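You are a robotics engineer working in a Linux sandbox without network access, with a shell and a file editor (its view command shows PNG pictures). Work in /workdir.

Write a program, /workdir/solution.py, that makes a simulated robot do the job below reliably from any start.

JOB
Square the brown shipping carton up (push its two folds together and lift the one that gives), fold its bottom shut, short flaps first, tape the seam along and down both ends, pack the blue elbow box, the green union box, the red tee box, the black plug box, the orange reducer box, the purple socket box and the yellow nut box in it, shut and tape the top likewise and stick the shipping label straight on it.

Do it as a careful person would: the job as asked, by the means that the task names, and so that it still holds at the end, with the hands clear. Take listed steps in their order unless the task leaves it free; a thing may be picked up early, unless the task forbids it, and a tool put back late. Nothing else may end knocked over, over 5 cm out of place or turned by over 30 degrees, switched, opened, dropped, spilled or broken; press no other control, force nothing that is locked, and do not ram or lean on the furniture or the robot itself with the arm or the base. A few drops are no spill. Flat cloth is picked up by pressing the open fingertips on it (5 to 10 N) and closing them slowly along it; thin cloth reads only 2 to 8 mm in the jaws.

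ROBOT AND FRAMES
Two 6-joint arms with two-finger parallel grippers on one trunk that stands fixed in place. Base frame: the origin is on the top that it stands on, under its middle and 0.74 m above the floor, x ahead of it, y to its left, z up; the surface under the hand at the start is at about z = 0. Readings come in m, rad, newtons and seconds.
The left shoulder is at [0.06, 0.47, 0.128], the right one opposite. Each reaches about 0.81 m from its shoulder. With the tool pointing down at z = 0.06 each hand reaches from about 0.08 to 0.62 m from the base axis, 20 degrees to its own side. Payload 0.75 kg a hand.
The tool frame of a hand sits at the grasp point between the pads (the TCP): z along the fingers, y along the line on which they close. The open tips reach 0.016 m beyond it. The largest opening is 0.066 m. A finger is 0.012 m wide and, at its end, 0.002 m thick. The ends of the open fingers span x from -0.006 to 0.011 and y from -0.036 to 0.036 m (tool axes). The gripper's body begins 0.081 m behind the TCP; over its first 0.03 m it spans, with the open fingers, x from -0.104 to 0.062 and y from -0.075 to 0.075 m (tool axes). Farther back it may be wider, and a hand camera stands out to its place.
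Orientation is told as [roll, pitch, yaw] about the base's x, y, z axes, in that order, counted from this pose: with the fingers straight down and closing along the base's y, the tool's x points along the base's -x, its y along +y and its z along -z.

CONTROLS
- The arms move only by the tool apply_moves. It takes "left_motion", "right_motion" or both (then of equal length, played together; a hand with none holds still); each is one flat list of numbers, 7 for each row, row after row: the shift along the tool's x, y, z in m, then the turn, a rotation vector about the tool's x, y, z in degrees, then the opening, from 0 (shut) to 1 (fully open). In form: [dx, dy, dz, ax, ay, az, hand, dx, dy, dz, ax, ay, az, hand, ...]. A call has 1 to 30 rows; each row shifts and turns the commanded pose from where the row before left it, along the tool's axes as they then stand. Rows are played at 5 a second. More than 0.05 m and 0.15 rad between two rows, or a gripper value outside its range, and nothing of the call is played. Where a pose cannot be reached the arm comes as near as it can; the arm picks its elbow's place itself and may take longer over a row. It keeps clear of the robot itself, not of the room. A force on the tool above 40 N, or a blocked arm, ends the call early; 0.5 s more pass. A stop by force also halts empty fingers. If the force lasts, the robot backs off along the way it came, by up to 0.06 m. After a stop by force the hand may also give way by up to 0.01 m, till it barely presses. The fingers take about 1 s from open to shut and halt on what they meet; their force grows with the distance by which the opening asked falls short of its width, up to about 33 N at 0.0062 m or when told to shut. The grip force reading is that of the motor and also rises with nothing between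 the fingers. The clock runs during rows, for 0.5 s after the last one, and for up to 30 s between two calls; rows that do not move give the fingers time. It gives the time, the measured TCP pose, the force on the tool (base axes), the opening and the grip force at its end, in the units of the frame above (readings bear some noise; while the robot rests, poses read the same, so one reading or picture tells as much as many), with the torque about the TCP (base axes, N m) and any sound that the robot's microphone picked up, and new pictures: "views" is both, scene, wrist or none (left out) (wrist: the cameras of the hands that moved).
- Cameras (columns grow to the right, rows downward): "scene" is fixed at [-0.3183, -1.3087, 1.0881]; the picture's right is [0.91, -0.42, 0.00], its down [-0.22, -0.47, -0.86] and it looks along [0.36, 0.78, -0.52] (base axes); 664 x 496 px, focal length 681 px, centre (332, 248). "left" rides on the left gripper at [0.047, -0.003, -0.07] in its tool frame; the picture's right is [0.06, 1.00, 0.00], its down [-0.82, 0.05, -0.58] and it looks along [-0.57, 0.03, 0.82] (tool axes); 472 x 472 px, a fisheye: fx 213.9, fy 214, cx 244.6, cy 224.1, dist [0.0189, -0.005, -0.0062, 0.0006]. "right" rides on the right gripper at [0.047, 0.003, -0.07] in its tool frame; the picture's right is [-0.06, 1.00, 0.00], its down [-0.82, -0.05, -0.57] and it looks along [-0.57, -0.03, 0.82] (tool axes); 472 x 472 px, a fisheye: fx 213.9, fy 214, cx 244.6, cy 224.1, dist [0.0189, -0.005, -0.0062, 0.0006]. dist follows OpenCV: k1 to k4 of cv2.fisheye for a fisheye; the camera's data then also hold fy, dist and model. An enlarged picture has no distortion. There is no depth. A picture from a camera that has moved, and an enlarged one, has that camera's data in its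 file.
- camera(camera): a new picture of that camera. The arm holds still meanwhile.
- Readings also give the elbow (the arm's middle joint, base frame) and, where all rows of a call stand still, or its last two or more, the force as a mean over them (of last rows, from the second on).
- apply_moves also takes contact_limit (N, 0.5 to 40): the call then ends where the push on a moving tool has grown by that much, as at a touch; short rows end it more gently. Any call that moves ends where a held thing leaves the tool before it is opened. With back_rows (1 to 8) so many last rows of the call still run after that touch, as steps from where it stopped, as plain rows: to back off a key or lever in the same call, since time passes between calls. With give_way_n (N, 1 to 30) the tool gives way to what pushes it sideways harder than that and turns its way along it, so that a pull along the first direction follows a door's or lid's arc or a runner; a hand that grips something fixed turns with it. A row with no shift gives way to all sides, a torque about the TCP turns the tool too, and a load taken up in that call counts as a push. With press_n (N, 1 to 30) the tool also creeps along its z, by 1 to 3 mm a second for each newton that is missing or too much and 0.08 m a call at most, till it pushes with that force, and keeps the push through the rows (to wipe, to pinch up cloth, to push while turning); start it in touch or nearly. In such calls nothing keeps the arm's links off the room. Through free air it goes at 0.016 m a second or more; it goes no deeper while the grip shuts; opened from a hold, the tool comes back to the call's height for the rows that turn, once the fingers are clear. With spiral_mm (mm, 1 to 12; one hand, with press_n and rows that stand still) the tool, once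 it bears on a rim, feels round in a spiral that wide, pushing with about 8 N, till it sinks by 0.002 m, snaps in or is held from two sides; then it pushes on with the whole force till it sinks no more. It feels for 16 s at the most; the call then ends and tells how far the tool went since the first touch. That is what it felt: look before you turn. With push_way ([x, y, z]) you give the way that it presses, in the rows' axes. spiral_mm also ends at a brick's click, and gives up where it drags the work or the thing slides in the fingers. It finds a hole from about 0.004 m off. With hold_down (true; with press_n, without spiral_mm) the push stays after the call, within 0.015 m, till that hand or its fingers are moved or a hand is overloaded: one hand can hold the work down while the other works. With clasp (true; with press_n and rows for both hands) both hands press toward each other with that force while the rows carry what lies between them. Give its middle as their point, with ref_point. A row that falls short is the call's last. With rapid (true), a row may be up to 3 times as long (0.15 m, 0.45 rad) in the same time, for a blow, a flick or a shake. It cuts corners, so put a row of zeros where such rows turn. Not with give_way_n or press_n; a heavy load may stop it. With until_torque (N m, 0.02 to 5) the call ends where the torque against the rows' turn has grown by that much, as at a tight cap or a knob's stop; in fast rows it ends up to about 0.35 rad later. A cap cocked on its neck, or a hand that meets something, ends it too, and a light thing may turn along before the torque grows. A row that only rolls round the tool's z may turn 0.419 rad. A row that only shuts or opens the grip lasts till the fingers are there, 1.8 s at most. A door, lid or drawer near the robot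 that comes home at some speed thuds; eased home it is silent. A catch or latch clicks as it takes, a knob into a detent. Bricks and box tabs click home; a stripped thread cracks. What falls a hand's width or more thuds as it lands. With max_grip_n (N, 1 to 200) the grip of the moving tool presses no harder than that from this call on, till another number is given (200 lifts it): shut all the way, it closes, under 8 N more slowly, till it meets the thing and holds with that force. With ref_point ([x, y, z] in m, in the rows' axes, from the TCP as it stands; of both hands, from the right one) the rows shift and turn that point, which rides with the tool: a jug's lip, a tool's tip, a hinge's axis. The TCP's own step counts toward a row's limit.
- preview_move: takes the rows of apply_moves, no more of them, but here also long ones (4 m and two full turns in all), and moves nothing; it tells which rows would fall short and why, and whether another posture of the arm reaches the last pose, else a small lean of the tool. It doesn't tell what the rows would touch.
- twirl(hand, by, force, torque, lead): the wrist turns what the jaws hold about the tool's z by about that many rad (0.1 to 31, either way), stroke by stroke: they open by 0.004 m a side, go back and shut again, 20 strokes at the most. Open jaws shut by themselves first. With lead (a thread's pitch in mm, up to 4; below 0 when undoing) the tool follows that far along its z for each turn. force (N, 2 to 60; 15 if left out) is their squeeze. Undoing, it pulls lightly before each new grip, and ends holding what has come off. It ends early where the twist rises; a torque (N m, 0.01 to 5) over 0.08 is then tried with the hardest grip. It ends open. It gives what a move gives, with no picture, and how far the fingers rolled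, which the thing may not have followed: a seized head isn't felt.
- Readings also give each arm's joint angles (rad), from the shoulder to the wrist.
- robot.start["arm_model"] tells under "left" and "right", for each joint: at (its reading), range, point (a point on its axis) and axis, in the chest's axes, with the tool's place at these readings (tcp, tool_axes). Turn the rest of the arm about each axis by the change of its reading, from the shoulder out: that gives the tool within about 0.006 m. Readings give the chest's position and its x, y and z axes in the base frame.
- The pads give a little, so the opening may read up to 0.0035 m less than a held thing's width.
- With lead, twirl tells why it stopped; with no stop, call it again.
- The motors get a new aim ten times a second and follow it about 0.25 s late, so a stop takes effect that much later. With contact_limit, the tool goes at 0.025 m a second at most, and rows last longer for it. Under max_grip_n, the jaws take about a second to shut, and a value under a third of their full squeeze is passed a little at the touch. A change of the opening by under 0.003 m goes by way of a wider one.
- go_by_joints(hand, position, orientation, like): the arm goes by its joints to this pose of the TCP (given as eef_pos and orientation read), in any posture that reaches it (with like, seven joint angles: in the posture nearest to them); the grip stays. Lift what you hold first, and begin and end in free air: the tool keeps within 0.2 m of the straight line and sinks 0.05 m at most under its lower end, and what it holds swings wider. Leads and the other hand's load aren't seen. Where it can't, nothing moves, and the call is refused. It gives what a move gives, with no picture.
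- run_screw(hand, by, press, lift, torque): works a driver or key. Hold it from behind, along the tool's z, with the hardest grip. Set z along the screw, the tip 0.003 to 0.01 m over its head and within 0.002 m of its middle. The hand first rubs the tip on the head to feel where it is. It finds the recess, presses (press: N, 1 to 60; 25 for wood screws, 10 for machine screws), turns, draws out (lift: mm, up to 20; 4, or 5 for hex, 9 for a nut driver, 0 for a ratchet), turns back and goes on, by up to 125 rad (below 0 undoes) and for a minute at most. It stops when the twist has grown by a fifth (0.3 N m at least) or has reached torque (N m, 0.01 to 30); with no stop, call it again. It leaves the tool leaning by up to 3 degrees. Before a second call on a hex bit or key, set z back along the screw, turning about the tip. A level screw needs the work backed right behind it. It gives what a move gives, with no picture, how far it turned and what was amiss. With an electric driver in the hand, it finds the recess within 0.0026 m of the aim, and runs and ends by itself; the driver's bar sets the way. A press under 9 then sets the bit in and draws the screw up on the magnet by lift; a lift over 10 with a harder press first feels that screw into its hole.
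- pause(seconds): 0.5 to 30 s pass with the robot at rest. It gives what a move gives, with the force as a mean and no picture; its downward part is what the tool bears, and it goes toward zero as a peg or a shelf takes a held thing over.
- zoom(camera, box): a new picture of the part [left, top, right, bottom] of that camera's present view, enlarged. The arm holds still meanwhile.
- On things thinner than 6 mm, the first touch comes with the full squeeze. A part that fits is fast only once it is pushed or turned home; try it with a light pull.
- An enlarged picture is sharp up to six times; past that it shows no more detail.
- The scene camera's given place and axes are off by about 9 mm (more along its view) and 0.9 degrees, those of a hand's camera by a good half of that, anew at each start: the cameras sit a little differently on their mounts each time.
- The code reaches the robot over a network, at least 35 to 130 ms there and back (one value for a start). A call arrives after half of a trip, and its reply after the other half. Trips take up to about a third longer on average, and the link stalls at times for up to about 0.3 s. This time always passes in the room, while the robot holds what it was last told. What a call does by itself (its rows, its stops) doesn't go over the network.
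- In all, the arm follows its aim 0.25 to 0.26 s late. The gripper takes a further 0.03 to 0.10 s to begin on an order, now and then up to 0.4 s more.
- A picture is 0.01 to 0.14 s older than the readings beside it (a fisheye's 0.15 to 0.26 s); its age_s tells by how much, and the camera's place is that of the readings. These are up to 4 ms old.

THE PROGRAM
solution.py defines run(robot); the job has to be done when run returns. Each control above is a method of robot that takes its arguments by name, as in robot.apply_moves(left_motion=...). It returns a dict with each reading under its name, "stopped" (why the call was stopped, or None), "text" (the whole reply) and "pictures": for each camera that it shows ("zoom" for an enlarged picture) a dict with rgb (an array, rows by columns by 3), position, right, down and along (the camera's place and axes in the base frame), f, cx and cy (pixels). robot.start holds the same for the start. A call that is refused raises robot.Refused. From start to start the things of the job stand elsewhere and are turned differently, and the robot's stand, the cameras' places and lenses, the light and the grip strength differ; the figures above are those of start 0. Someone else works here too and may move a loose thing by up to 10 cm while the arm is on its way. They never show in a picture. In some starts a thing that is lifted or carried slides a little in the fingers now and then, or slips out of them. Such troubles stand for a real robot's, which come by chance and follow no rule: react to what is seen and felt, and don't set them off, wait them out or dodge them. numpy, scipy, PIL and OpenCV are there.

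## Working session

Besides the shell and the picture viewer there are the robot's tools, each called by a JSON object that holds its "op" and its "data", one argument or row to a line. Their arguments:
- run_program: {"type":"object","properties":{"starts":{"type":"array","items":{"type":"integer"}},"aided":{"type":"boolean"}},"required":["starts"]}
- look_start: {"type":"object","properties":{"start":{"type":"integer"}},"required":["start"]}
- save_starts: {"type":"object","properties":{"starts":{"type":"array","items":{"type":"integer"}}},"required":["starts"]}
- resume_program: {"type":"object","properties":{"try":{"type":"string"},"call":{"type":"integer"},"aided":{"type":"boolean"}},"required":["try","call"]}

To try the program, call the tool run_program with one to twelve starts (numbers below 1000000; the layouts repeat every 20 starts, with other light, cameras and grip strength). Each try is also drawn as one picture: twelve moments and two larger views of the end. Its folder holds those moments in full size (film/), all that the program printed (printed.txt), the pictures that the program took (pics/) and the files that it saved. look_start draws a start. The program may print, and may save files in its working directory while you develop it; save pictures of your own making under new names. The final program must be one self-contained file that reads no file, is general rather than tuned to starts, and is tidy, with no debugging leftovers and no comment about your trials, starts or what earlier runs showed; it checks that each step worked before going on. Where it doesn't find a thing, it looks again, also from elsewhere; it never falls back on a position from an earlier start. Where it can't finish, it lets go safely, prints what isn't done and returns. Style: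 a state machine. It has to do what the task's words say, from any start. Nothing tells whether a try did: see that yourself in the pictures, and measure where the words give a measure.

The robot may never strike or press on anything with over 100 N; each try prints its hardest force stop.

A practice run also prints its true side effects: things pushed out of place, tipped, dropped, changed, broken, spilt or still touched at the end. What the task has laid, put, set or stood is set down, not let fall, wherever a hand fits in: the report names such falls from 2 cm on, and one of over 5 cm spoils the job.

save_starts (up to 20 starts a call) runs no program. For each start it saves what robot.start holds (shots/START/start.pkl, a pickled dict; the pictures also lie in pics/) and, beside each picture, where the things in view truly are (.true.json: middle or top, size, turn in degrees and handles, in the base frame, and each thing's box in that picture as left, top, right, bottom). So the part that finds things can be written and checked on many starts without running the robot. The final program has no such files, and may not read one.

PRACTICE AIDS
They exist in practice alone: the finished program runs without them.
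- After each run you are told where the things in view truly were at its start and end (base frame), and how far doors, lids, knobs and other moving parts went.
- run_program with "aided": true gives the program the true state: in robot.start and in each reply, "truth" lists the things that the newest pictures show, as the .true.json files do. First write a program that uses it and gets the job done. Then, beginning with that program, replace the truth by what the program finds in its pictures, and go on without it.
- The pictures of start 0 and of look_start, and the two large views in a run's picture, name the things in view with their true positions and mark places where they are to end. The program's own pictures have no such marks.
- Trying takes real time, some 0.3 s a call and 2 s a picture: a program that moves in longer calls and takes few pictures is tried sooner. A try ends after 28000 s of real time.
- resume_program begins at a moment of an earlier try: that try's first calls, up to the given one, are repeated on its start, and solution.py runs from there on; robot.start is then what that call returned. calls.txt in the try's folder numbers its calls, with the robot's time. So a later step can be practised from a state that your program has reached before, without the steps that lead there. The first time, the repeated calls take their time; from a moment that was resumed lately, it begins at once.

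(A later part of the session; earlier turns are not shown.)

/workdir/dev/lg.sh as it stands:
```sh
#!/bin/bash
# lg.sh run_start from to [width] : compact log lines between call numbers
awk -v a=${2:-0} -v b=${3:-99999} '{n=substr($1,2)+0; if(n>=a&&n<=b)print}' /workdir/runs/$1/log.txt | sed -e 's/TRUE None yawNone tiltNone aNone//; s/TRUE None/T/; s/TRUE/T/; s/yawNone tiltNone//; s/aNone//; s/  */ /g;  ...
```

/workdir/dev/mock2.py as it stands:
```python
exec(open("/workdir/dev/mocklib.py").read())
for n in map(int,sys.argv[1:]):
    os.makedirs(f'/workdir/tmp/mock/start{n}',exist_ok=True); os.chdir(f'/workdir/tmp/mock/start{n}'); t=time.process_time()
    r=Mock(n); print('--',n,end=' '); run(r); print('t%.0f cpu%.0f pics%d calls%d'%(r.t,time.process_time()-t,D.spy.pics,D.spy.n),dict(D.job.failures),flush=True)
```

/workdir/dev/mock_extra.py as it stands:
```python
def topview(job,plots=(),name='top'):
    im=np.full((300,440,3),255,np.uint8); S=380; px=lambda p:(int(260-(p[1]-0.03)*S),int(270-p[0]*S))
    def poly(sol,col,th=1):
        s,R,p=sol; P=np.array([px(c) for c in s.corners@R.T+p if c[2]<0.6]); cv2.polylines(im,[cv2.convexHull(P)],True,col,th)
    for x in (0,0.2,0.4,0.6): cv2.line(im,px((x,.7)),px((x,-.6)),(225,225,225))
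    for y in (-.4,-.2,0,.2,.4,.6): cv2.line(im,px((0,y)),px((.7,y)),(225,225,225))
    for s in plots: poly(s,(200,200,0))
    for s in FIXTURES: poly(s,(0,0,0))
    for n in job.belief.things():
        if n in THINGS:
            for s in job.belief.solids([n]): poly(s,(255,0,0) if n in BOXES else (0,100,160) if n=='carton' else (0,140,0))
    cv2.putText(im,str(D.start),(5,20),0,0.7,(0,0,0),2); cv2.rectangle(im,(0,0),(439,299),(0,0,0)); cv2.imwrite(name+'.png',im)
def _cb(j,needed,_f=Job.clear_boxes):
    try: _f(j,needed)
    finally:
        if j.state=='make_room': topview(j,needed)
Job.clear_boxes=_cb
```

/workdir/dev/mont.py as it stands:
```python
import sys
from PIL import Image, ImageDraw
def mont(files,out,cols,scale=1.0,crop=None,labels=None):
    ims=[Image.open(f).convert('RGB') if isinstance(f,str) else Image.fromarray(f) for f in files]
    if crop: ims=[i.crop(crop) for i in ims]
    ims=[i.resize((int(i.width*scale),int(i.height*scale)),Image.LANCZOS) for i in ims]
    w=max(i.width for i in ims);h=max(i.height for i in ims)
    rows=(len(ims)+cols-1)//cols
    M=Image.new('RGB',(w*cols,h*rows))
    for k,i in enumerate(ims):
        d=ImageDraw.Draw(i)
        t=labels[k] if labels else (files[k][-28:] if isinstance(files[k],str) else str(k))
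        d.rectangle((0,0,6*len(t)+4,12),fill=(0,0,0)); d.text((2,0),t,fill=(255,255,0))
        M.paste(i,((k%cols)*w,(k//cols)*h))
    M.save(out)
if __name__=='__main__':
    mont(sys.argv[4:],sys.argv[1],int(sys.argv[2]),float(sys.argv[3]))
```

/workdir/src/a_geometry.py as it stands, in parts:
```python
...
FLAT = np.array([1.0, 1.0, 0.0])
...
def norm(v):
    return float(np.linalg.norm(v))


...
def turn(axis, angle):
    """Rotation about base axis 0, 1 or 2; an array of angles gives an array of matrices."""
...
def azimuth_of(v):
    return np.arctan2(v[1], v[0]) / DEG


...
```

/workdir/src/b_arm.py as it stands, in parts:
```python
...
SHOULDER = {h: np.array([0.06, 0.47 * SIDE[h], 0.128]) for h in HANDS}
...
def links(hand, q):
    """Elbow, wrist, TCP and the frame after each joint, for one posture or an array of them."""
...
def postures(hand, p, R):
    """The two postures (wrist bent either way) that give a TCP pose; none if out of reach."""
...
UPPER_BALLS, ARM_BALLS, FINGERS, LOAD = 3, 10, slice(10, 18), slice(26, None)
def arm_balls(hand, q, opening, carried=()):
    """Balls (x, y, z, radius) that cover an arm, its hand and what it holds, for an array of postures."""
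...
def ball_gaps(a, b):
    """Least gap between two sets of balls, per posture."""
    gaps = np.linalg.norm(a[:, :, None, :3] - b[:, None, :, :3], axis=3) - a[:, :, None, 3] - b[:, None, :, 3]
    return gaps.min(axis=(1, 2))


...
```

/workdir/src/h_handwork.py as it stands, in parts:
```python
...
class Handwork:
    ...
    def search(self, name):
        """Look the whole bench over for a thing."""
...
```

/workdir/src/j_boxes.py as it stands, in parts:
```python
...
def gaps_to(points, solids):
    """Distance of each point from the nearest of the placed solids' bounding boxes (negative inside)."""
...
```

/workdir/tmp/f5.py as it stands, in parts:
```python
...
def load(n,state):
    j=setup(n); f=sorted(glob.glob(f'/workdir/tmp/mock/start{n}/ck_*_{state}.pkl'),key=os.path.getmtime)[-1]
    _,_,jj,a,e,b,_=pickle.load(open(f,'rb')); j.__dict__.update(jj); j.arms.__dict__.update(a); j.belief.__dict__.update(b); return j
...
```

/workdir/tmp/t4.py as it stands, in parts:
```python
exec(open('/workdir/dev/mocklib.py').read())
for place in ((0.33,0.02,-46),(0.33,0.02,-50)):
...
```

{"op": "run_program", "data": {
  "starts": [0],
  "aided": true
}}

```text
start 0: the program ran to its end; ended at 25 s after 260 calls; force stops 0; side effects: none; picture: runs/081_start0/film.png
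truly, at the start (base frame, m): brown shipping carton middle [0.282, 0.129, 0.002], turned -74.0 degrees; blue elbow box middle [0.271, 0.304, 0.018], turned 67.0 degrees; brown shipping carton inside top [0.239, 0.117, 0.079], turned -74.0 degrees; green union box middle [0.476, 0.09, 0.018], turned 132.0 degrees; red tee box middle [0.359, 0.332, 0.018], turned 120.0 degrees; black plug box middle [0.463, 0.178, 0.018], turned 139.0 degrees; orange reducer box middle [0.188, 0.378, 0.018], turned -2.0 degrees; purple socket box middle [0.523, 0.38, 0.018], turned -111.0 degrees; yellow nut box middle [0.285, 0.446, 0.018], turned 159.0 degrees; shipping label middle [0.268, -0.219, 0.075], turned -90.0 degrees; red tape gun middle [0.382, -0.39, 0.029], turned -13.0 degrees; label feeder middle [0.294, -0.219, 0.038], turned -90.0 degrees; brown shipping carton left top flap middle [0.354, 0.185, 0.008], turned to 0.0 degrees (shut 90.0, open 0.0); brown shipping carton front top flap middle [0.367, 0.152, 0.002], turned to 0.0 degrees (shut 90.0, open 0.0); brown shipping carton left wall middle [0.272, 0.162, 0.008], turned to 2.0 degrees (shut 90.0, open 0.0); orange t-shirt middle [0.23, -0.793, 0.026]
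truly, at the end (base frame, m): brown shipping carton middle [0.282, 0.129, 0.002], turned -74.0 degrees; blue elbow box middle [0.271, 0.304, 0.018], turned 67.0 degrees; brown shipping carton inside top [0.239, 0.117, 0.079], turned -74.0 degrees; green union box middle [0.476, 0.09, 0.018], turned 132.0 degrees; red tee box middle [0.359, 0.332, 0.018], turned 120.0 degrees; black plug box middle [0.463, 0.178, 0.018], turned 139.0 degrees; orange reducer box middle [0.188, 0.378, 0.018], turned -2.0 degrees; purple socket box middle [0.523, 0.38, 0.018], turned -111.0 degrees; yellow nut box middle [0.285, 0.446, 0.018], turned 159.0 degrees; shipping label middle [0.268, -0.219, 0.075], turned -90.0 degrees; red tape gun middle [0.382, -0.39, 0.029], turned -13.0 degrees; label feeder middle [0.294, -0.219, 0.038], turned -90.0 degrees; brown shipping carton left top flap middle [0.354, 0.185, 0.008], turned to 0.0 degrees (shut 90.0, open 0.0); brown shipping carton front top flap middle [0.367, 0.152, 0.002], turned to 0.0 degrees (shut 90.0, open 0.0); brown shipping carton left wall middle [0.272, 0.162, 0.008], turned to 2.0 degrees (shut 90.0, open 0.0); orange t-shirt middle [0.23, -0.793, 0.026]
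truly, parts that move: brown shipping carton left top flap turns from 90 (shut) to 0 (open) degrees: 0 at the start, 0 to 0 on the way, 0 at the end; brown shipping carton front top flap turns from 90 (shut) to 0 (open) degrees: 0 at the start, 0 to 0 on the way, 0 at the end; brown shipping carton left wall turns from 90 (shut) to 0 (open) degrees: 2 at the start, 2 to 2 on the way, 2 at the end
left hand would fall short: row 3, 4, 5, 6, 7, 8, 9, 10, 11, 12, 13, 14, 15, 16, 17, 18, 19, 20, 21, 22, 23, 24 (row 3: joint 6 at its end (1 is at the shoulder); short by 0.012 m and 0.017 rad; no clear posture reaches the last pose from here)
every row is in reach
left hand would fall short: row 1, 2, 3, 4, 5, 6, 7, 8, 9, 10, 11, 12, 13, 14, 15, 16, 17, 18, 19, 20, 21, 22, 23, 24 (row 1: joint 6 at its end (1 is at the shoulder); short by 0.027 m and 0.436 rad; no clear posture reaches the last pose from here; it does with the tool turned by [0.244, -0.035, -0.07] rad about the base axes)
```

```bash
cd /workdir && cat > tmp/t5.py <<'E'
exec(open('/workdir/dev/mocklib.py').read())
out=pickle.load(open('/workdir/runs/081_start0/probe.pkl','rb'))
c=collections.Counter(); rows=[]
for ps,R,t in out:
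    m=re.search(r'\(row (\d+): ([^;]*);',t); c[re.sub(r'[\d.]+ m','',m.group(2)) if m else t[:30]]+=1
print(c)
E
python3 tmp/t5.py
```

```text
Counter({"the arm would meet the robot's body": 213, 'joint 6 at its end (1 is at the shoulder)': 23, 'joint 5 at its end (1 is at the shoulder)': 17, 'every row is in reach': 6, "the arm can't take that pose from this posture": 1})
```

```bash
cd /workdir && cat > tmp/t5.py <<'E'
exec(open('/workdir/dev/mocklib.py').read())
out=pickle.load(open('/workdir/runs/081_start0/probe.pkl','rb'))
data=[]
for ps,R,t in out:
    m=re.search(r'\(row (\d+): ([^;]*);',t)
    if m and 'body' in m.group(2) and int(m.group(1))>2:
        k=int(m.group(1))-1; p=(ps[k]+ps[k-1])/2; qs=[q for q in postures('left',p,R) if q[4]>0]
        data.append((qs[0],p,R))
Q=np.array([d[0] for d in data]); B=arm_balls('left',Q,0.066); S=SHOULDER['left']
G=np.array([[gaps_to(b[:,:3],[s])-b[:,3] for s in ARM_BASE['left']] for b in B]); G[:,:,:UPPER_BALLS]=1
selfg=ball_gaps(B[:,:ARM_BALLS-2],B[:,ARM_BALLS:])
print(len(Q)); pickle.dump((Q,B,data),open('/workdir/tmp/guard.pkl','wb'))
for i in range(0,len(Q),5):
    s,b=np.unravel_index(G[i].argmin(),G[i].shape); q,p,R=data[i]; e,w,t,fr=links('left',q); loc=turn(2,-q[0])
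    print('r%3d z%3d'%(mm(norm((p-S)*FLAT)),mm(p[2])),'az%4.0f'%azimuth_of(p-S),'zax',(loc@R[:,2]).round(1),'xax',(loc@R[:,0]).round(1),'gap',mm(G[i].min()),'solid',s,'ball',b,'self',mm(selfg[i]),'q2 %.2f'%q[2])
E
python3 tmp/t5.py
```

```text
213
r146 z 34 az  -1 zax [-0.3  0.  -0.9] xax [ 0.1  1.  -0. ] gap 10 solid 1 ball 14 self 91 q2 2.55
r114 z100 az -44 zax [-0.4 -0.5 -0.8] xax [ 0.1  0.8 -0.5] gap -29 solid 0 ball 17 self 54 q2 2.71
r242 z 34 az -53 zax [ 0.8 -0.2 -0.6] xax [-0.6 -0.4 -0.7] gap -31 solid 0 ball 9 self 105 q2 3.07
r154 z 60 az -87 zax [ 0.  0. -1.] xax [ 0.8 -0.6  0. ] gap 15 solid 0 ball 24 self 95 q2 2.66
r130 z 34 az -17 zax [ 0.  0. -1.] xax [-1.  -0.1  0. ] gap 6 solid 1 ball 15 self 98 q2 2.78
r138 z 60 az  -7 zax [ 0.  0. -1.] xax [-0.9  0.4  0. ] gap 18 solid 1 ball 14 self 94 q2 2.70
r154 z 60 az -91 zax [ 0.  0. -1.] xax [-0.5 -0.9  0. ] gap 24 solid 1 ball 10 self 95 q2 2.66
r170 z 34 az -64 zax [ 0.  0. -1.] xax [ 0.1 -1.   0. ] gap 14 solid 1 ball 11 self 100 q2 2.66
r122 z100 az -99 zax [ 0.3  0.  -0.9] xax [-0.8 -0.5 -0.3] gap -18 solid 0 ball 22 self 89 q2 2.77
r170 z 34 az   5 zax [ 0.  0. -1.] xax [0.6 0.8 0. ] gap 29 solid 1 ball 16 self 100 q2 2.66
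r114 z100 az -79 zax [ 0.  0. -1.] xax [-1.   0.1  0. ] gap 7 solid 0 ball 22 self 84 q2 2.64
r178 z 34 az -53 zax [ 0.  0. -1.] xax [ 0.3 -1.   0. ] gap 16 solid 1 ball 11 self 100 q2 2.64
r170 z 34 az -34 zax [-0.5  0.6 -0.6] xax [0.1 0.7 0.7] gap 24 solid 1 ball 16 self 85 q2 2.57
r154 z 34 az  15 zax [ 0.  0. -1.] xax [-0.8  0.5  0. ] gap 27 solid 1 ball 15 self 100 q2 2.71
r218 z 34 az -58 zax [ 0.  -0.6 -0.8] xax [ 0.6  0.7 -0.5] gap 5 solid 1 ball 17 self 101 q2 2.72
r146 z100 az -55 zax [-0.2 -0.6 -0.8] xax [ 0.8  0.3 -0.5] gap 9 solid 0 ball 17 self 70 q2 2.69
r146 z 60 az -73 zax [-0.3 -0.1 -0.9] xax [-0.5 -0.8  0.3] gap 18 solid 1 ball 10 self 87 q2 2.53
r170 z 34 az -14 zax [-0.5  0.7 -0.6] xax [-0.9 -0.4  0.3] gap -5 solid 1 ball 17 self 86 q2 2.63
r154 z 60 az -34 zax [-0.3 -0.  -0.9] xax [-0.2 -1.   0.1] gap 21 solid 1 ball 10 self 86 q2 2.48
r106 z100 az -39 zax [ 0.  0. -1.] xax [-1.   0.1  0. ] gap -1 solid 0 ball 22 self 81 q2 2.66
r154 z 60 az  -9 zax [ 0.  0. -1.] xax [0.4 0.9 0. ] gap 27 solid 1 ball 14 self 95 q2 2.66
r146 z100 az -35 zax [-0.2  0.3 -0.9] xax [ 0.6 -0.8 -0.3] gap 13 solid 0 ball 13 self 83 q2 2.55
r146 z100 az -49 zax [ 0.  0. -1.] xax [0.1 1.  0. ] gap -1 solid 0 ball 17 self 87 q2 2.58
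r154 z 34 az  -0 zax [ 0.  0. -1.] xax [-0.9 -0.5  0. ] gap 26 solid 1 ball 11 self 100 q2 2.71
r138 z 34 az  -7 zax [ 0.  0. -1.] xax [-1.   0.1  0. ] gap 17 solid 1 ball 15 self 99 q2 2.76
r194 z 34 az -90 zax [ 0.3 -0.5 -0.8] xax [-0.7  0.5 -0.6] gap 0 solid 0 ball 9 self 105 q2 2.95
r146 z 34 az -99 zax [-0.3  0.1 -0.9] xax [-0.8  0.5  0.3] gap 13 solid 1 ball 15 self 91 q2 2.55
r154 z 34 az -87 zax [-0.1 -0.3 -0.9] xax [-0.8  0.6 -0.2] gap 32 solid 0 ball 22 self 98 q2 2.75
r210 z 34 az -66 zax [ 0.  -0.8 -0.6] xax [-0.4  0.5 -0.7] gap -3 solid 1 ball 22 self 96 q2 2.91
r154 z 34 az  -4 zax [ 0.  0. -1.] xax [-0.9  0.5  0. ] gap 22 solid 1 ball 15 self 100 q2 2.71
r154 z 60 az -86 zax [-0.6  0.5 -0.6] xax [-0.8 -0.4  0.5] gap 17 solid 1 ball 16 self 79 q2 2.54
r202 z100 az -13 zax [ 0.1 -0.8 -0.6] xax [-0.9 -0.3  0.2] gap 12 solid 0 ball 9 self 92 q2 2.91
r210 z 34 az -59 zax [-0.  -0.6 -0.8] xax [ 0.4  0.7 -0.6] gap 11 solid 1 ball 17 self 99 q2 2.72
r178 z 60 az  -1 zax [ 0.3 -0.2 -0.9] xax [-0.7 -0.7 -0.1] gap 33 solid 1 ball 12 self 103 q2 2.78
r170 z 34 az -34 zax [ 0.  0. -1.] xax [ 0.1 -1.   0. ] gap 0 solid 1 ball 11 self 100 q2 2.66
r122 z 60 az -45 zax [ 0.  0. -1.] xax [-1.   0.2  0. ] gap -6 solid 0 ball 22 self 92 q2 2.74
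r122 z 34 az -72 zax [-0.6 -0.2 -0.8] xax [-0.6  0.8  0.3] gap 10 solid 1 ball 10 self 84 q2 2.53
r130 z 60 az   8 zax [-0.8 -0.3 -0.6] xax [-0.3  0.9 -0.2] gap 37 solid 1 ball 10 self 74 q2 2.43
r130 z100 az -55 zax [ 0.  0. -1.] xax [-0.5 -0.9  0. ] gap -9 solid 0 ball 13 self 86 q2 2.61
r170 z 34 az -22 zax [ 0.  0. -1.] xax [-0.6 -0.8  0. ] gap 29 solid 1 ball 12 self 100 q2 2.66
r138 z100 az -25 zax [ 0.  0. -1.] xax [-0.8  0.6  0. ] gap 14 solid 0 ball 17 self 87 q2 2.59
r178 z100 az -31 zax [-0.2  0.8 -0.6] xax [-0.9 -0.   0.4] gap 18 solid 0 ball 17 self 82 q2 2.81
r146 z 60 az -40 zax [ 0.  0. -1.] xax [-0.8 -0.6  0. ] gap 16 solid 1 ball 10 self 94 q2 2.68
```

```bash
cd /workdir && cat > tmp/t6.py <<'E'
exec(open('/workdir/dev/mocklib.py').read())
from scipy.optimize import least_squares
Q,B,data=pickle.load(open('/workdir/tmp/guard.pkl','rb')); S=SHOULDER['left']
B=B[:,UPPER_BALLS:]
def cyl(B,cx,r,top):
    d=np.stack([np.linalg.norm(B[...,:2]-S[:2]-[cx,0],axis=-1)-r,B[...,2]-top],-1)
    return np.linalg.norm(np.maximum(d,0),axis=-1)+np.minimum(d.max(-1),0)
def f(x,full=False):
    rad=B[...,3].copy(); rad[:,:7]+=x[5]; rad[:,15:]+=x[6]
    g=np.minimum(cyl(B,x[4],x[0],x[1]),cyl(B,x[4],x[2],x[3]))-rad-x[7]
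    return g if full else g.min(1)
best=min((least_squares(f,np.array([0.1,0.04,0.06,0.14,0,0,0,0.01])+np.random.normal(size=8)*0.012,loss='soft_l1',f_scale=0.004) for _ in range(30)),key=lambda r:r.cost)
print(mm(best.x),np.percentile(mm(best.fun),[0,2,10,25,50,75,90,98,100])); g=f(best.x,True)
for i in np.argsort(-best.fun)[:10]:
    q,p,R=data[i]; loc=turn(2,-q[0]); print('r%3d z%3d'%(mm(norm((p-S)*FLAT)),mm(p[2])),'az%4.0f'%azimuth_of(p-S),'zax',(loc@R[:,2]).round(1),'xax',(loc@R[:,0]).round(1),mm(best.fun[i]),g[i].argmin()+3)
print(collections.Counter(g.argmin(1)+3))
E
python3 tmp/t6.py
```

```text
[152 134 160 121  -2  25   0 -51] [-13.   -12.    -8.    -4.     0.     3.     6.     9.76  14.  ]
r170 z 34 az -99 zax [ 0.  0. -1.] xax [ 0.8 -0.6  0. ] 14 13
r138 z100 az -98 zax [ 0.  0. -1.] xax [ 0.7 -0.7  0. ] 12 10
r210 z 34 az -41 zax [ 0.3  0.1 -0.9] xax [ 0.5 -0.9  0.1] 11 18
r114 z100 az -44 zax [-0.4 -0.5 -0.8] xax [ 0.1  0.8 -0.5] 10 14
r154 z 34 az  -1 zax [ 0.  0. -1.] xax [-0.9 -0.3  0. ] 10 13
r210 z 34 az -52 zax [ 0.3  0.1 -0.9] xax [0.3 0.9 0.2] 9 19
r170 z100 az -52 zax [-0.2 -0.8 -0.6] xax [ 0.2  0.5 -0.8] 9 16
r162 z 34 az  -3 zax [ 0.  0. -1.] xax [ 0.8 -0.6  0. ] 9 13
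r138 z100 az -25 zax [ 0.  0. -1.] xax [-0.8  0.6  0. ] 9 14
r154 z 60 az -84 zax [ 0.  0. -1.] xax [ 0.8 -0.6  0. ] 8 12
Counter({np.int64(13): 37, np.int64(14): 34, np.int64(12): 30, np.int64(17): 27, np.int64(16): 23, np.int64(10): 21, np.int64(22): 9, np.int64(15): 7, np.int64(11): 7, np.int64(18): 6, np.int64(19): 5, np.int64(25): 4, np.int64(9): 2, np.int64(24): 1})
```

```bash
cd /workdir && sed -n 1,386p src/e_view.py
```

```text
# ---------------------------------------------------------------- pictures

# hue and its tolerance (degrees), least and greatest saturation, least and greatest brightness
COLOURS = {"card": (33, 8, 0.24, 0.8, 0.05, 1.3), "tape": (30, 10, 0.5, 1.1, 0.15, 1.6),
           "blue": (218, 16, 0.4, 1.1, 0.25, 1.6), "green": (138, 25, 0.32, 1.1, 0.15, 1.6),
           "red": (0, 9, 0.42, 1.1, 0.2, 1.6), "orange": (19.5, 7, 0.5, 1.1, 0.3, 1.6),
           "purple": (261, 18, 0.32, 1.1, 0.2, 1.6), "yellow": (47, 8, 0.5, 1.1, 0.3, 1.6),
           "black": (0, 999, -1, 0.4, -1, 0.42), "slate": (0, 999, -1, 0.55, -1, 0.5),
           "paper": (0, 999, -1, 0.2, 0.75, 9)}
NEAREST = 0.036  # a camera shows nothing sharply that is nearer


def likeness(rgb, colour, rim=False):
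    """From 0 to 1: how well white-balanced pixels fit a named colour (paler, on a thin or glossy rim)."""
    hue, tolerance, dull, vivid, dark, bright = COLOURS[colour]
    if rim and colour in (*BOXES, "tape"):
        tolerance, dull, bright = tolerance + 5, dull * 0.45, bright + 0.12
    h, s, v = np.moveaxis(cv2.cvtColor(np.ascontiguousarray(rgb), cv2.COLOR_RGB2HSV), 2, 0)
    fit = ramp(np.abs(wrap(h - hue, 360)), tolerance + 3, tolerance - 3)
    fit *= ramp(s, dull - 0.05, dull + 0.05) * ramp(s, vivid + 0.05, vivid - 0.05)
    return fit * ramp(v, dark - 0.04, dark + 0.04) * ramp(v, bright + 0.06, bright - 0.06)


def robot_likeness(rgb):
    """From 0 to 1: dark and without colour, as the arms and the rim of a fisheye are."""
    top = rgb.max(axis=-1)
    return ramp(top, 0.52, 0.42) * np.maximum(ramp((top - rgb.min(axis=-1)) / (top + 1e-3), 0.3, 0.2), top < 0.06)


class View:
    """A picture, with the white of the bench scaled to one, and the camera that took it."""

    def __init__(self, picture, camera, belief, balls, white=None):
        self.camera, self.belief = camera, belief
        rgb = picture["rgb"].astype(np.float32)
        self.white = self.find_white(rgb) if white is None else white
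        self.rgb = cv2.GaussianBlur(rgb / self.white, (0, 0), 0.6)
        self.size = np.array(rgb.shape[1::-1])
        self.focal = np.array([picture["f"], picture.get("fy", picture["f"])])
        self.centre = np.array([picture["cx"], picture["cy"]]) - 0.5
        self.dist = picture["dist"] if picture.get("model") == "fisheye" else None
        self.told_p = np.array(picture["position"], float)
        self.told_R = frame(picture["along"], np.array(picture["down"], float))
        self.balls = balls
        if camera != "scene":
            self.in_tool = forward(camera, belief.read[camera])[1].T @ self.told_R
        self.place()

    @staticmethod
    def find_white(rgb):
        pixels = rgb[::4, ::4].reshape(-1, 3)
        top = pixels.max(axis=1)
        plain = pixels[(top - pixels.min(axis=1) < 0.24 * top) & (top > 110) & (top < 252)]
        if len(plain) < 50:
            return np.full(3, 200, np.float32)
        level = plain.sum(axis=1)
        return np.median(plain[level >= np.percentile(level, 40)], axis=0)

    def place(self):
        """Put the camera where the estimate has it."""
        if self.camera == "scene":
            e = self.belief["scene"]
            self.p, self.R = self.told_p + e[3:], rot(e[:3]) @ self.told_R
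        else:
            e = self.belief[self.camera][MOUNT]
            p, R = self.belief.tool(self.camera)
            self.p, self.R = p + R @ (CAMERA_AT[self.camera] + e[3:]), R @ rot(e[:3]) @ self.in_tool

    def twists(self):
        """How the camera moves with every entry of the estimate."""
        belief = self.belief
        if self.camera == "scene":
            J = np.zeros((6, len(belief.mean)))
            J[:, belief.slot["scene"]] = free_twists(np.eye(3), self.p)
        else:
            J = belief.tool_twists(self.camera)
            J[:, belief.slot[self.camera]][:, MOUNT] = free_twists(belief.tool(self.camera)[1], self.p)
        return J

    def bend(self, angle):
        k, a = self.dist, angle * angle
        return angle * (1 + a * (k[0] + a * (k[1] + a * (k[2] + a * k[3]))))

    def pixels(self, points):
        local = (points - self.p) @ self.R
        if self.dist is None:
            return self.centre + self.focal * local[..., :2] / np.maximum(local[..., 2:], 1e-3)
        r = np.hypot(local[..., 0], local[..., 1]) + 1e-12
        angle = np.minimum(np.arctan2(r, local[..., 2]), 1.5)
        return self.centre + self.focal * local[..., :2] * (self.bend(angle) / r)[..., None]

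    def rays(self, pixels):
        xy = (np.asarray(pixels, float) - self.centre) / self.focal
        if self.dist is None:
            return unit(np.concatenate([xy, np.ones(xy.shape[:-1] + (1,))], axis=-1)) @ self.R.T
        r = np.hypot(xy[..., 0], xy[..., 1])[..., None] + 1e-12
        angle = np.minimum(r, 1.4)
        for _ in range(3):
            angle = np.minimum(angle + r - self.bend(angle), 1.5)
        return np.concatenate([xy / r * np.sin(angle), np.cos(angle)], axis=-1) @ self.R.T

    def shows(self, pixels):
        inside = ((pixels > 2) & (pixels < self.size - 3)).all(axis=-1)
        if self.dist is not None:
            inside &= np.linalg.norm((pixels - self.centre) / self.focal, axis=-1) < 1.07
        return inside

    def sample(self, pixels, image=None):
        """Values of the picture (or of a map made from it) at a two-dimensional array of pixels."""
        return cv2.remap(self.rgb if image is None else image, pixels.astype(np.float32), None,
                         cv2.INTER_LINEAR, borderMode=cv2.BORDER_CONSTANT)


def cast(origin, rays, solids):
    """Distance, index and normal of the first of the placed solids that each ray meets."""
    depth, index, normal = np.full(len(rays), np.inf), np.full(len(rays), -1), np.zeros((len(rays), 3))
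    for i, (solid, R, p) in enumerate(solids):
        away = p - origin
        reach, dist = norm(solid.half), norm(away)
        near = np.flatnonzero(rays @ away > (np.sqrt(dist ** 2 - reach ** 2) if dist > reach else -dist))
        if len(near):
            t, face = solid.hit(-away @ R, rays[near] @ R)
            nearer = t < depth[near]
            k = near[nearer]
            depth[k], index[k], normal[k] = t[nearer], i, solid.normals[face[nearer]] @ R.T
    return depth, index, normal


def behind_balls(origin, points, balls):
    """Which points are hidden from the origin by any of the balls (x, y, z, radius)."""
    if not len(balls):
        return np.zeros(len(points), bool)
    sight, away = points - origin, balls[:, :3] - origin
    dist = np.linalg.norm(sight, axis=1, keepdims=True)
    along = np.clip(sight / dist @ away.T, 0, dist)
    return ((away ** 2).sum(axis=1) - along ** 2 < balls[:, 3] ** 2).any(axis=1)


class Outline:
    """Points on the visible outlines of some things, and the picture's edges near them."""

    PEAKS = 4

    def __init__(self, view, names, only=None):
        belief, self.view = view.belief, view
        self.owners = [(name, i) for name in belief.things() for i in range(len(MODELS[name].solids))]
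        solids = belief.solids(belief.things()) + FIXTURES
        found = [self.points_on(k, *solids[k]) for k, (name, i) in enumerate(self.owners)
                 if name in names and only in (None, i)]
        solid, edge, local, point, outward = (np.concatenate(column) for column in zip(*found))
        sight = point - view.p
        dist = np.linalg.norm(sight, axis=1, keepdims=True)
        nudge = np.minimum(0.0015, 0.008 * dist) * outward
        _, inner, inner_normal = cast(view.p, unit(sight - nudge), solids)
        depth, outer, outer_normal = cast(view.p, unit(sight + 4 * nudge), solids)
        colours = np.array([part[0].colour for part in solids] + [""])
        alike = (colours[outer] == colours[solid]) & (outer >= 0)
        distinct = ((inner_normal * outer_normal).sum(axis=1) < 0.8) | (depth > dist[:, 0] + 0.025)
        keep = ((inner == solid) & (depth > dist[:, 0] - 0.004) & (~alike | distinct) & (dist[:, 0] > NEAREST)
                & view.shows(view.pixels(point)) & ~behind_balls(view.p, point, view.balls))
        self.solid, self.local, self.point, self.dist = solid[keep], local[keep], point[keep], dist[keep, 0]
        self.colour, self.alike, self.behind = colours[solid[keep]], alike[keep], colours[outer[keep]]
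        self.name, self.part = (np.array(column)[self.solid] for column in zip(*self.owners))
        _, group, crowd = np.unique(self.solid * 1000 + edge[keep], return_inverse=True, return_counts=True)
        self.share = np.minimum(1, 4 / crowd[group])
        self.pixel = view.pixels(self.point)
        stretch = np.stack([view.pixels(self.point + 1e-5 * axis) - self.pixel for axis in (X, Y, Z)], axis=2) / 1e-5
        tangent = unit(np.einsum("nij,nj->ni", stretch, np.cross(sight[keep], outward[keep])))
        self.normal = np.column_stack([tangent[:, 1], -tangent[:, 0]])
        self.gradient = np.einsum("ni,nij->nj", self.normal, stretch)
        sign = np.sign((self.gradient * outward[keep]).sum(axis=1, keepdims=True))
        self.normal, self.gradient = self.normal * sign, self.gradient * sign

    def points_on(self, index, solid, R, p):
        view = self.view
        eye = (view.p - p) @ R
        facing = solid.normals @ eye > solid.offsets
        edges = np.flatnonzero(solid.drawn & (facing[solid.faces[:, 0]] != facing[solid.faces[:, 1]]))
        a, b = solid.starts[edges], solid.ends[edges]
        span = np.linalg.norm(unit(a - eye) - unit(b - eye), axis=1) * view.focal[0]
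        counts = np.clip(span / 7 + 0.6, 0, 20).astype(int) * (np.linalg.norm(b - a, axis=1) > 0.005)
        k = np.repeat(np.arange(len(edges)), counts)
        t = (np.arange(len(k)) - np.repeat(np.cumsum(counts) - counts, counts) + 0.8) / (counts[k] + 0.6)
        local = a[k] + (b - a)[k] * t[:, None]
        outward = unit(np.cross((b - a)[k], local - eye))
        outward *= np.sign((outward * (local - solid.corners.mean(axis=0))).sum(axis=1, keepdims=True))
        return np.full(len(k), index), edges[k], local, p + local @ R.T, outward @ R.T

    def jacobian(self):
        """How far the points move across their edges with every entry of the estimate."""
        belief = self.view.belief
        moved = np.hstack([np.cross(self.point, self.gradient), self.gradient])
        J = -moved @ self.view.twists()
        for name in np.unique(self.name):
            own, state = self.name == name, belief[name]
            for j, step in enumerate(1e-5 * np.eye(len(state)), belief.slot[name].start):
                axes, centres = belief.parts(name, state + step)
                shifted = centres[self.part[own]] + np.einsum("nij,nj->ni", axes[self.part[own]], self.local[own])
                J[own, j] = ((shifted - self.point[own]) * self.gradient[own]).sum(axis=1) / 1e-5
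            if name in belief.holder:
                J[own] += moved[own] @ belief.tool_twists(belief.holder[name])
        return J

    def search(self, window):
        """Offsets and strengths of the best few edges across each point, and whether it is hidden."""
        offsets = np.arange(-window - 4, window + 4.1, 0.5)
        rgb = self.view.sample(self.pixel[:, None] + self.normal[:, None] * offsets[:, None])
        own = np.zeros(rgb.shape[:2])
        for colour in np.unique(self.colour):
            own[self.colour == colour] = likeness(rgb[self.colour == colour], colour, rim=True)
        dark = robot_likeness(rgb)
        dark[np.isin(self.colour, ("black", "slate")) | np.isin(self.behind, ("black", "slate"))] = 0
        step = np.linalg.norm(np.diff(np.log(rgb + 0.15), axis=1), axis=2)
        step = step[:, :-1] + step[:, 1:]
        middle, before, after = step[:, 7:-7], step[:, 6:-8], step[:, 8:-6]
        inside = np.maximum(own[:, 2:-14], own[:, 5:-11])
        outside = np.minimum(own[:, 14:-2], own[:, 16:])
        fitting = np.where(self.alike[:, None], 0.6 * np.maximum(own[:, 14:-2], own[:, 16:]), 1 - outside)
        strength = (ramp(middle, 0.025, 0.16) * inside * fitting * (1 - np.minimum(dark[:, 14:-2], dark[:, 16:]))
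                    * (middle > before) * (middle >= after))
        strength *= 0.6 + 0.4 * ramp(middle, 0, 0.6)
        exact = offsets[8:-8] + 0.25 * (after - before) / np.maximum(2 * middle - before - after, 1e-6)
        best = np.argsort(-strength, axis=1)[:, :self.PEAKS]
        centre = len(offsets) // 2
        hidden = dark[:, centre - 6:centre + 9].mean(axis=1) > 0.35
        return np.take_along_axis(exact, best, 1), np.take_along_axis(strength, best, 1), hidden


class Match:
    """Which outline points of a fit could be seen, and which of them met an edge in the picture."""

    def __init__(self, name=(), part=(), counted=(), matched=()):
        self.name, self.part = np.array(name, str), np.array(part, int)
        self.counted, self.matched = np.array(counted, bool), np.array(matched, bool)

    def tally(self, name, part=None):
        own = (self.name == name) & (self.part == (self.part if part is None else part))
        return int(self.counted[own].sum()), int(self.matched[own].sum())

    def confirms(self, name, part=None, least=10):
        seen, matched = self.tally(name, part)
        return matched >= least and matched >= 0.6 * seen

    def denies(self, name, part=None):
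        seen, matched = self.tally(name, part)
        return seen >= 14 and matched < 0.45 * seen

    def flaws(self, name):
        """The parts of a thing that are plainly in view and do not fit."""
        return [part for part in np.unique(self.part[self.name == name])
                if self.denies(name, part) and self.tally(name, part)[0] >= 16]


def fit_edges(views, names, rounds=4):
    """Refine the estimate with pictures (one per camera at the most) by the outlines of some things."""
    belief = views[0].belief
    start = belief.mean.copy()
    for freedom in np.geomspace(1, 0.05, rounds):
        for view in views:
            view.place()
        outlines = [o for o in (Outline(view, names) for view in views) if len(o.point)]
        if not outlines:
            belief.mean = start
            return Match()
        name, part, share, alike = (np.concatenate([getattr(o, k) for o in outlines])
                                    for k in ("name", "part", "share", "alike"))
        grain = np.concatenate([np.hypot(0.45, 0.0008 * o.view.focal[0] / o.dist) for o in outlines])
        J = np.vstack([o.jacobian() for o in outlines])
        used = np.flatnonzero(J.any(axis=0))
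        J, prior = J[:, used], belief.cov[np.ix_(used, used)]
        doubt = np.minimum(freedom * np.sqrt(((J @ prior) * J).sum(axis=1)), 22)
        window = int(np.clip(2.5 * doubt.max(), 6, 50))
        offsets, strength, hidden = (np.concatenate(column) for column in zip(*(o.search(window) for o in outlines)))
        so_far, shift = J @ (belief.mean - start)[used], np.zeros(len(J))
        for cooling in (1, 1, 0.7, 0.5, 0.35, 0.25):
            width = np.hypot(1.3 * grain, cooling * doubt)[:, None]
            vote = strength * np.exp(-0.5 * ((offsets - shift[:, None]) / width) ** 2)
            total = vote.sum(axis=1) + 1e-9
            target = (vote * offsets).sum(axis=1) / total
            weight = total / (total + 0.12) * share / (grain ** 2 + (0.4 * cooling * doubt) ** 2)
            information = (J.T * weight) @ J
            spread = np.eye(len(used)) + information @ prior
            pull = np.linalg.solve(spread, J.T @ (weight * (target + so_far)))
            shift = J @ (prior @ pull) - so_far
        belief.mean = start + belief.cov[:, used] @ pull
    cov = belief.cov - belief.cov[:, used] @ np.linalg.solve(spread, information) @ belief.cov[used]
    belief.cov = (cov + cov.T) / 2
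    for view in views:
        view.place()
    matched = ((strength > 0.15) & (np.abs(offsets - shift[:, None]) < 1 + 1.5 * grain[:, None])).any(axis=1)
    match = Match(name, part, matched | (~hidden & ~alike), matched)
    match.outlines = outlines
    return match


class ColourMap:
    """Where a picture speaks for (+1) or against (-1) a thing, and where it cannot tell (0)."""

    CELL = 4

    def __init__(self, view, name):
        self.view, self.name, belief = view, name, view.belief
        self.grid = np.stack(np.meshgrid(*(np.arange(1.5, n, self.CELL) for n in view.size)), axis=-1)
        self.rays = view.rays(self.grid.reshape(-1, 2))
        others = belief.solids([n for n in belief.things() if n != name]) + FIXTURES
        self.depth = cast(view.p, self.rays, others)[0]
        self.depth[behind_balls(view.p, view.p + 2 * self.rays, view.balls) | ~view.shows(self.grid).ravel()] = 0
        self.to_bench = np.where(self.rays[:, 2] < -0.02, -view.p[2] / np.minimum(self.rays[:, 2], -0.02), 9)
        self.free = (self.depth > self.to_bench - 0.03).reshape(self.grid.shape[:2])
        self.maps = {}

    def enlarge(self, cells):
        return cv2.resize(cells.astype(np.float32), None, fx=self.CELL, fy=self.CELL)[:self.view.size[1], :self.view.size[0]]

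    def __getitem__(self, colour):
        if colour not in self.maps:
            rgb = self.view.rgb
            like = likeness(rgb, colour)
            if colour in ("black", "slate"):
                like *= self.enlarge(cv2.erode(self.free.astype(np.uint8), np.ones((3, 3), np.uint8)))
            if self.name in BOXES:
                like = self.filled(like)
            known = np.maximum(like, 1 - robot_likeness(rgb)) * self.enlarge(self.depth.reshape(self.free.shape) > 0)
            self.maps[colour] = cv2.GaussianBlur((2 * like - 1) * known, (0, 0), 1.0)
        return self.maps[colour]

    @staticmethod
    def filled(like):
        """A box's colour, spread over the white labels that it surrounds."""
        mask = cv2.morphologyEx((like > 0.4).astype(np.uint8), cv2.MORPH_CLOSE, np.ones((7, 7), np.uint8))
        for contour in cv2.findContours(mask, cv2.RETR_EXTERNAL, cv2.CHAIN_APPROX_SIMPLE)[0]:
            cv2.fillConvexPoly(mask, cv2.convexHull(contour), 1)
        return mask.astype(np.float32)

    def patches(self, colour, height):
        """Place at a height, and area, of the free patches of a colour on the bench."""
        mask = (self.view.sample(self.grid, self[colour]) > 0.2) & self.free
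        count, _, stats, centres = cv2.connectedComponentsWithStats(mask.astype(np.uint8))
        rays = self.view.rays(centres[1:] * self.CELL + 1.5)
        reach = (height - self.view.p[2]) / np.minimum(rays[:, 2], -1e-3)
        areas = stats[1:, cv2.CC_STAT_AREA] * (self.CELL * reach / self.view.focal[0]) ** 2
        return [(p, area) for p, area in zip(self.view.p + reach[:, None] * rays, areas)
                if -0.05 < p[0] < 0.68 and abs(p[1]) < 0.62]

    def scores(self, state, shifts, turns):
        """Mean support for the thing at a state moved by each turn and shift, and the area that this rests on."""
        view = self.view
        solids = list(zip(MODELS[self.name].solids, *view.belief.parts(self.name, state)))
        depth, index, _ = cast(view.p, self.rays, solids)
        colours = np.array([part[0].colour for part in solids] + [""])[index]
        seen = np.flatnonzero((depth < self.depth) & ~np.isin(colours, ("", "paper")))
        total = np.zeros((len(turns), len(shifts)))
        if not len(seen):
            return total, 0.0
        area = ((self.CELL * depth[seen] / view.focal[0]) ** 2).sum()
        seen = seen[np.linspace(0, len(seen) - 1, min(len(seen), 220)).astype(int)]
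        local = view.p + depth[seen, None] * self.rays[seen] - state[:3]
        for colour in np.unique(colours[seen]):
            points = (local[colours[seen] == colour] @ turn(2, turns).transpose(0, 2, 1))[:, None] + shifts[:, None]
            pixels = view.pixels(points.reshape(total.size, -1, 3) + state[:3])
            total += view.sample(pixels, self[colour]).sum(axis=1).reshape(total.shape)
        return total / len(seen), area


def best_by_colour(maps, guesses, reach, swing):
    """The state near any of the guesses that the colours support best, and that support (up to one)."""
    def improve(state, reach, swing, count):
        steps = np.linspace(-reach, reach, count)
        shifts = np.array([(x, y, 0) for x in steps for y in steps])
        turns = np.linspace(-swing, swing, 5 if swing else 1)
        scores, areas = zip(*(m.scores(state, shifts, turns) for m in maps))
        total = sum(score * area for score, area in zip(scores, areas))
        i, j = np.unravel_index(total.argmax(), total.shape)
        state = state.copy()
        state[:3] += shifts[j]
        state[3] += turns[i]
        return total[i, j], sum(areas), state

    tried = [improve(np.array(guess, float), reach, swing, int(np.clip(reach / 0.007, 3, 6)) * 2 + 1) for guess in guesses]
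    total, area, state = max(tried, key=lambda result: result[0])
    for _ in range(2):
        reach, swing = reach / 3, swing / 2.5
        total, area, state = improve(state, reach, swing, 7)
    return state, total / (area + 1e-9), area
```

```bash
cd /workdir && dev/lg.sh 080_start1 0 999 130 | grep -B22 -m1 TROUBLE | grep -v " go "; dev/lg.sh 080_start8 0 999 130 | grep "TROUBLE"; dev/lg.sh 080_start4 0 999 130 | grep "TROUBLE"
```

```text
#473 t938 look ls 1.0s car 286/301 UNSURE ['black']
#498 t977 TROUBLE inspect:1659 < pack_box:2871 < do_pack:3057 :: the black is not to be seen
#113 t194 TROUBLE follow:1275 < run:1591 < script_run:3288 < square:2237 < do_square:2989 :: a move was stopped: stopped in row 7 
#128 t213 TROUBLE follow:1275 < run:1591 < script_run:3288 < square:2237 < do_square:2989 :: a move was stopped: stopped in row 7 
#499 t877 TROUBLE inspect:1659 < pack_box:2871 < do_pack:3057 :: the black is not to be seen
#530 t921 TROUBLE follow:1270 < run:1591 < script_run:3288 < pack_box:2866 < do_pack:3057 :: the left arm cannot follow the path
#71 t143 TROUBLE survey:1829 < do_survey:2979 :: the black is not to be seen
#231 t500 TROUBLE follow:1275 < run:1591 < script_run:3288 < pick_gun:2553 < do_take_gun:3008 :: a move was stopped: stopped in ro
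```

```bash
cd /workdir && dev/lg.sh 080_start1 450 498 130 | grep -v " go " | head -30; ls runs/080_start1/looks | awk -F_ '$1>455 && $1<490' | grep jpg | tr '\n' ' '; ls runs/080_start4/looks | awk -F_ '$1>40 && $1<72' | grep jpg | tr '\n' ' '; grep -n "bla" runs/080_start4/log.txt | head -12 | cut -c1-120
```

```text
#473 t938 look ls 1.0s car 286/301 UNSURE ['black']
#498 t977 TROUBLE inspect:1659 < pack_box:2871 < do_pack:3057 :: the black is not to be seen
#498 t977 ===== recover cpu 124 pics 196 real 1290
#498 t977 ===== pack cpu 124 pics 196 real 1290
473_l.jpg 473_s.jpg 042_r.jpg 044_r.jpg 046_s.jpg 52:#71 t143 TROUBLE survey:1829 < do_survey:2979 :: the black is not to be seen
68:#94 t200    found black [ 73 343  18] [94. -0. -0.]
84:#117 t250 look s 0.1s car 113/114 blu 11/16 gre 11/18 bla 5/13[,8,44,0] yel 11/16 
125:#164 t361 look lrs 1.6s car 284/303 UNSURE ['black', 'purple']
129:#169 t373 look ls 0.2s car 272/280 gun 5/10 UNSURE ['black']
137:#180 t390 look lrs 0.4s car 381/391 bla 8/15[,8,44,0] UNSURE ['black']
141:#185 t396 look lrs 0.3s car 398/410 UNSURE ['black']
146:#192 t413 look lrs 0.3s car 438/467 bla 4/9[,9,43,0] UNSURE ['black']
150:#197 t421 look lrs 0.3s car 415/456 gre 6/11 UNSURE ['black']
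159:#208 t442 look lrs 0.3s car 284/313 gre 7/12 UNSURE ['black']
163:#213 t450 look lrs 0.3s car 291/319 bla 6/12[10,43,0] pur 6/11 UNSURE ['black']
170:#222 t485 look lrs 0.3s car 288/312 fee 59/89 bla 5/11[11,43,0] pur 6/10 UNSURE ['black']
```

```bash
cd /workdir && dev/lg.sh 080_start1 400 473 130 | grep -v " go " | tail -14; ls runs/080_start1/looks | grep jpg | tail -12 | tr '\n' ' '; ls runs/080_start1/pics | tail -3; dev/lg.sh 080_start8 440 499 130 | grep -v " go " | tail -12
```

```text
#400 t833 lift l[1 3 1] w41 T yaw-67.0 tilt90 a88 fT-49
#401 t833 look l 0.1s bla 59/59[10,-1,0] 
#404 t837 look ls 0.2s car 200/210 blu 5/8 gre 10/16 bla 62/83[,6,-1,2] 
#405 t840 above l[1 2 -2] w41 T [304 -40 52] yaw-67.0 tilt90 a88 bB90 fB90 fT-49 rB90
#406 t842 down l[1 1 2] w41 T [304 -40 52] yaw-67.0 tilt90 a88 bB90 fB90 lB90 rB90
#407 t843 open l[1 1 3] w53 T [304 -40 52] yaw-67.0 tilt90 a88 bB90 fB90 lB90 rB90
#408 t845 leave l[1 0 3] w53 T [304 -40 52] yaw-67.0 tilt90 a88 bT-47 fT-49
#409 t845 look l 0.5s car 118/119 fee 13/20 gre 7/13 UNSURE ['black']
#413 t850 look ls 0.2s car 243/271 blu 9/13 gre 9/19 bla 8/16 UNSURE ['black']
#416 t853 look ls 1.1s car 256/279 UNSURE ['black']
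#445 t895 look ls 1.0s car 266/285 blu 5/11 gre 8/18 UNSURE ['black']
#473 t938 look ls 1.0s car 286/301 UNSURE ['black']
564_s.jpg 593_l.jpg 593_r.jpg 593_s.jpg 596_l.jpg 596_s.jpg 599_l.jpg 599_s.jpg 627_l.jpg 627_s.jpg 655_l.jpg 655_s.jpg 727_right.png
729_left.json
729_left.png
#446 t807 found black [395 -5 18] [220. 0. -0.]
#446 t807 look ls 1.2s car 283/326 fee 7/15 lea 15/25 gre 32/59 red 15/61 bla 20/34 UNSURE ['feeder']
#474 t845 look ls 0.2s car 247/273 fee 16/32 lea 11/20 blu 16/24 gre 43/67 red 21/31 bla 1/12 UNSURE ['feeder']
#499 t877 TROUBLE inspect:1659 < pack_box:2871 < do_pack:3057 :: the black is not to be seen
#499 t877 ===== recover cpu 79 pics 197 real 1136
#499 t877 ===== pack cpu 79 pics 197 real 1136
```

```bash
cd /workdir && python3 dev/mont.py tmp/m1.png 3 0.95 runs/080_start1/looks/{409_l,413_l,416_l}.jpg runs/080_start8/looks/{446_l,474_l}.jpg runs/080_start4/looks/046_s.jpg; dev/lg.sh 080_start8 405 446 130 | grep -v " go " | tail -12
```

```text
#405 t755 look ls 0.2s car 192/199 blu 4/12 gre 25/38 bla 51/71[,3,2,-1] 
#406 t758 above l[3 2 -2] w41 T yaw-51.0 tilt90 a88 bB90 fB90 fT-49 rB90
#407 t759 down l[3 2 -3] w41 T [344 -10 52] yaw-51.0 tilt90 a88 bB90 fB90 lB90 rB90
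#408 t761 open l[4 1 -3] w52 T [344 -10 52] yaw-51.0 tilt90 a88 bB90 fB90 lB90 rB90
#409 t763 leave l[2 2 -3] w53 T [344 -10 52] yaw-51.0 tilt90 a88 bT-50 fT-49
#410 t763 look l 0.1s car 98/106 fee 6/9 blu 8/20 red 9/28 bla 16/27 
#414 t768 found black [387 -6 26] [36. 0. 0.]
#414 t768 look ls 1.1s car 260/290 fee 8/17 lea 16/26 gre 33/58 red 18/53 bla 18/33 
#417 t770 look ls 0.5s car 243/262 lea 13/23 blu 16/23 red 4/36 bla 9/15 UNSURE ['feeder']
#446 t807 found black [395 -5 18] [220. 0. -0.]
#446 t807 look ls 1.2s car 283/326 fee 7/15 lea 15/25 gre 32/59 red 15/61 bla 20/34 UNSURE ['feeder']
```

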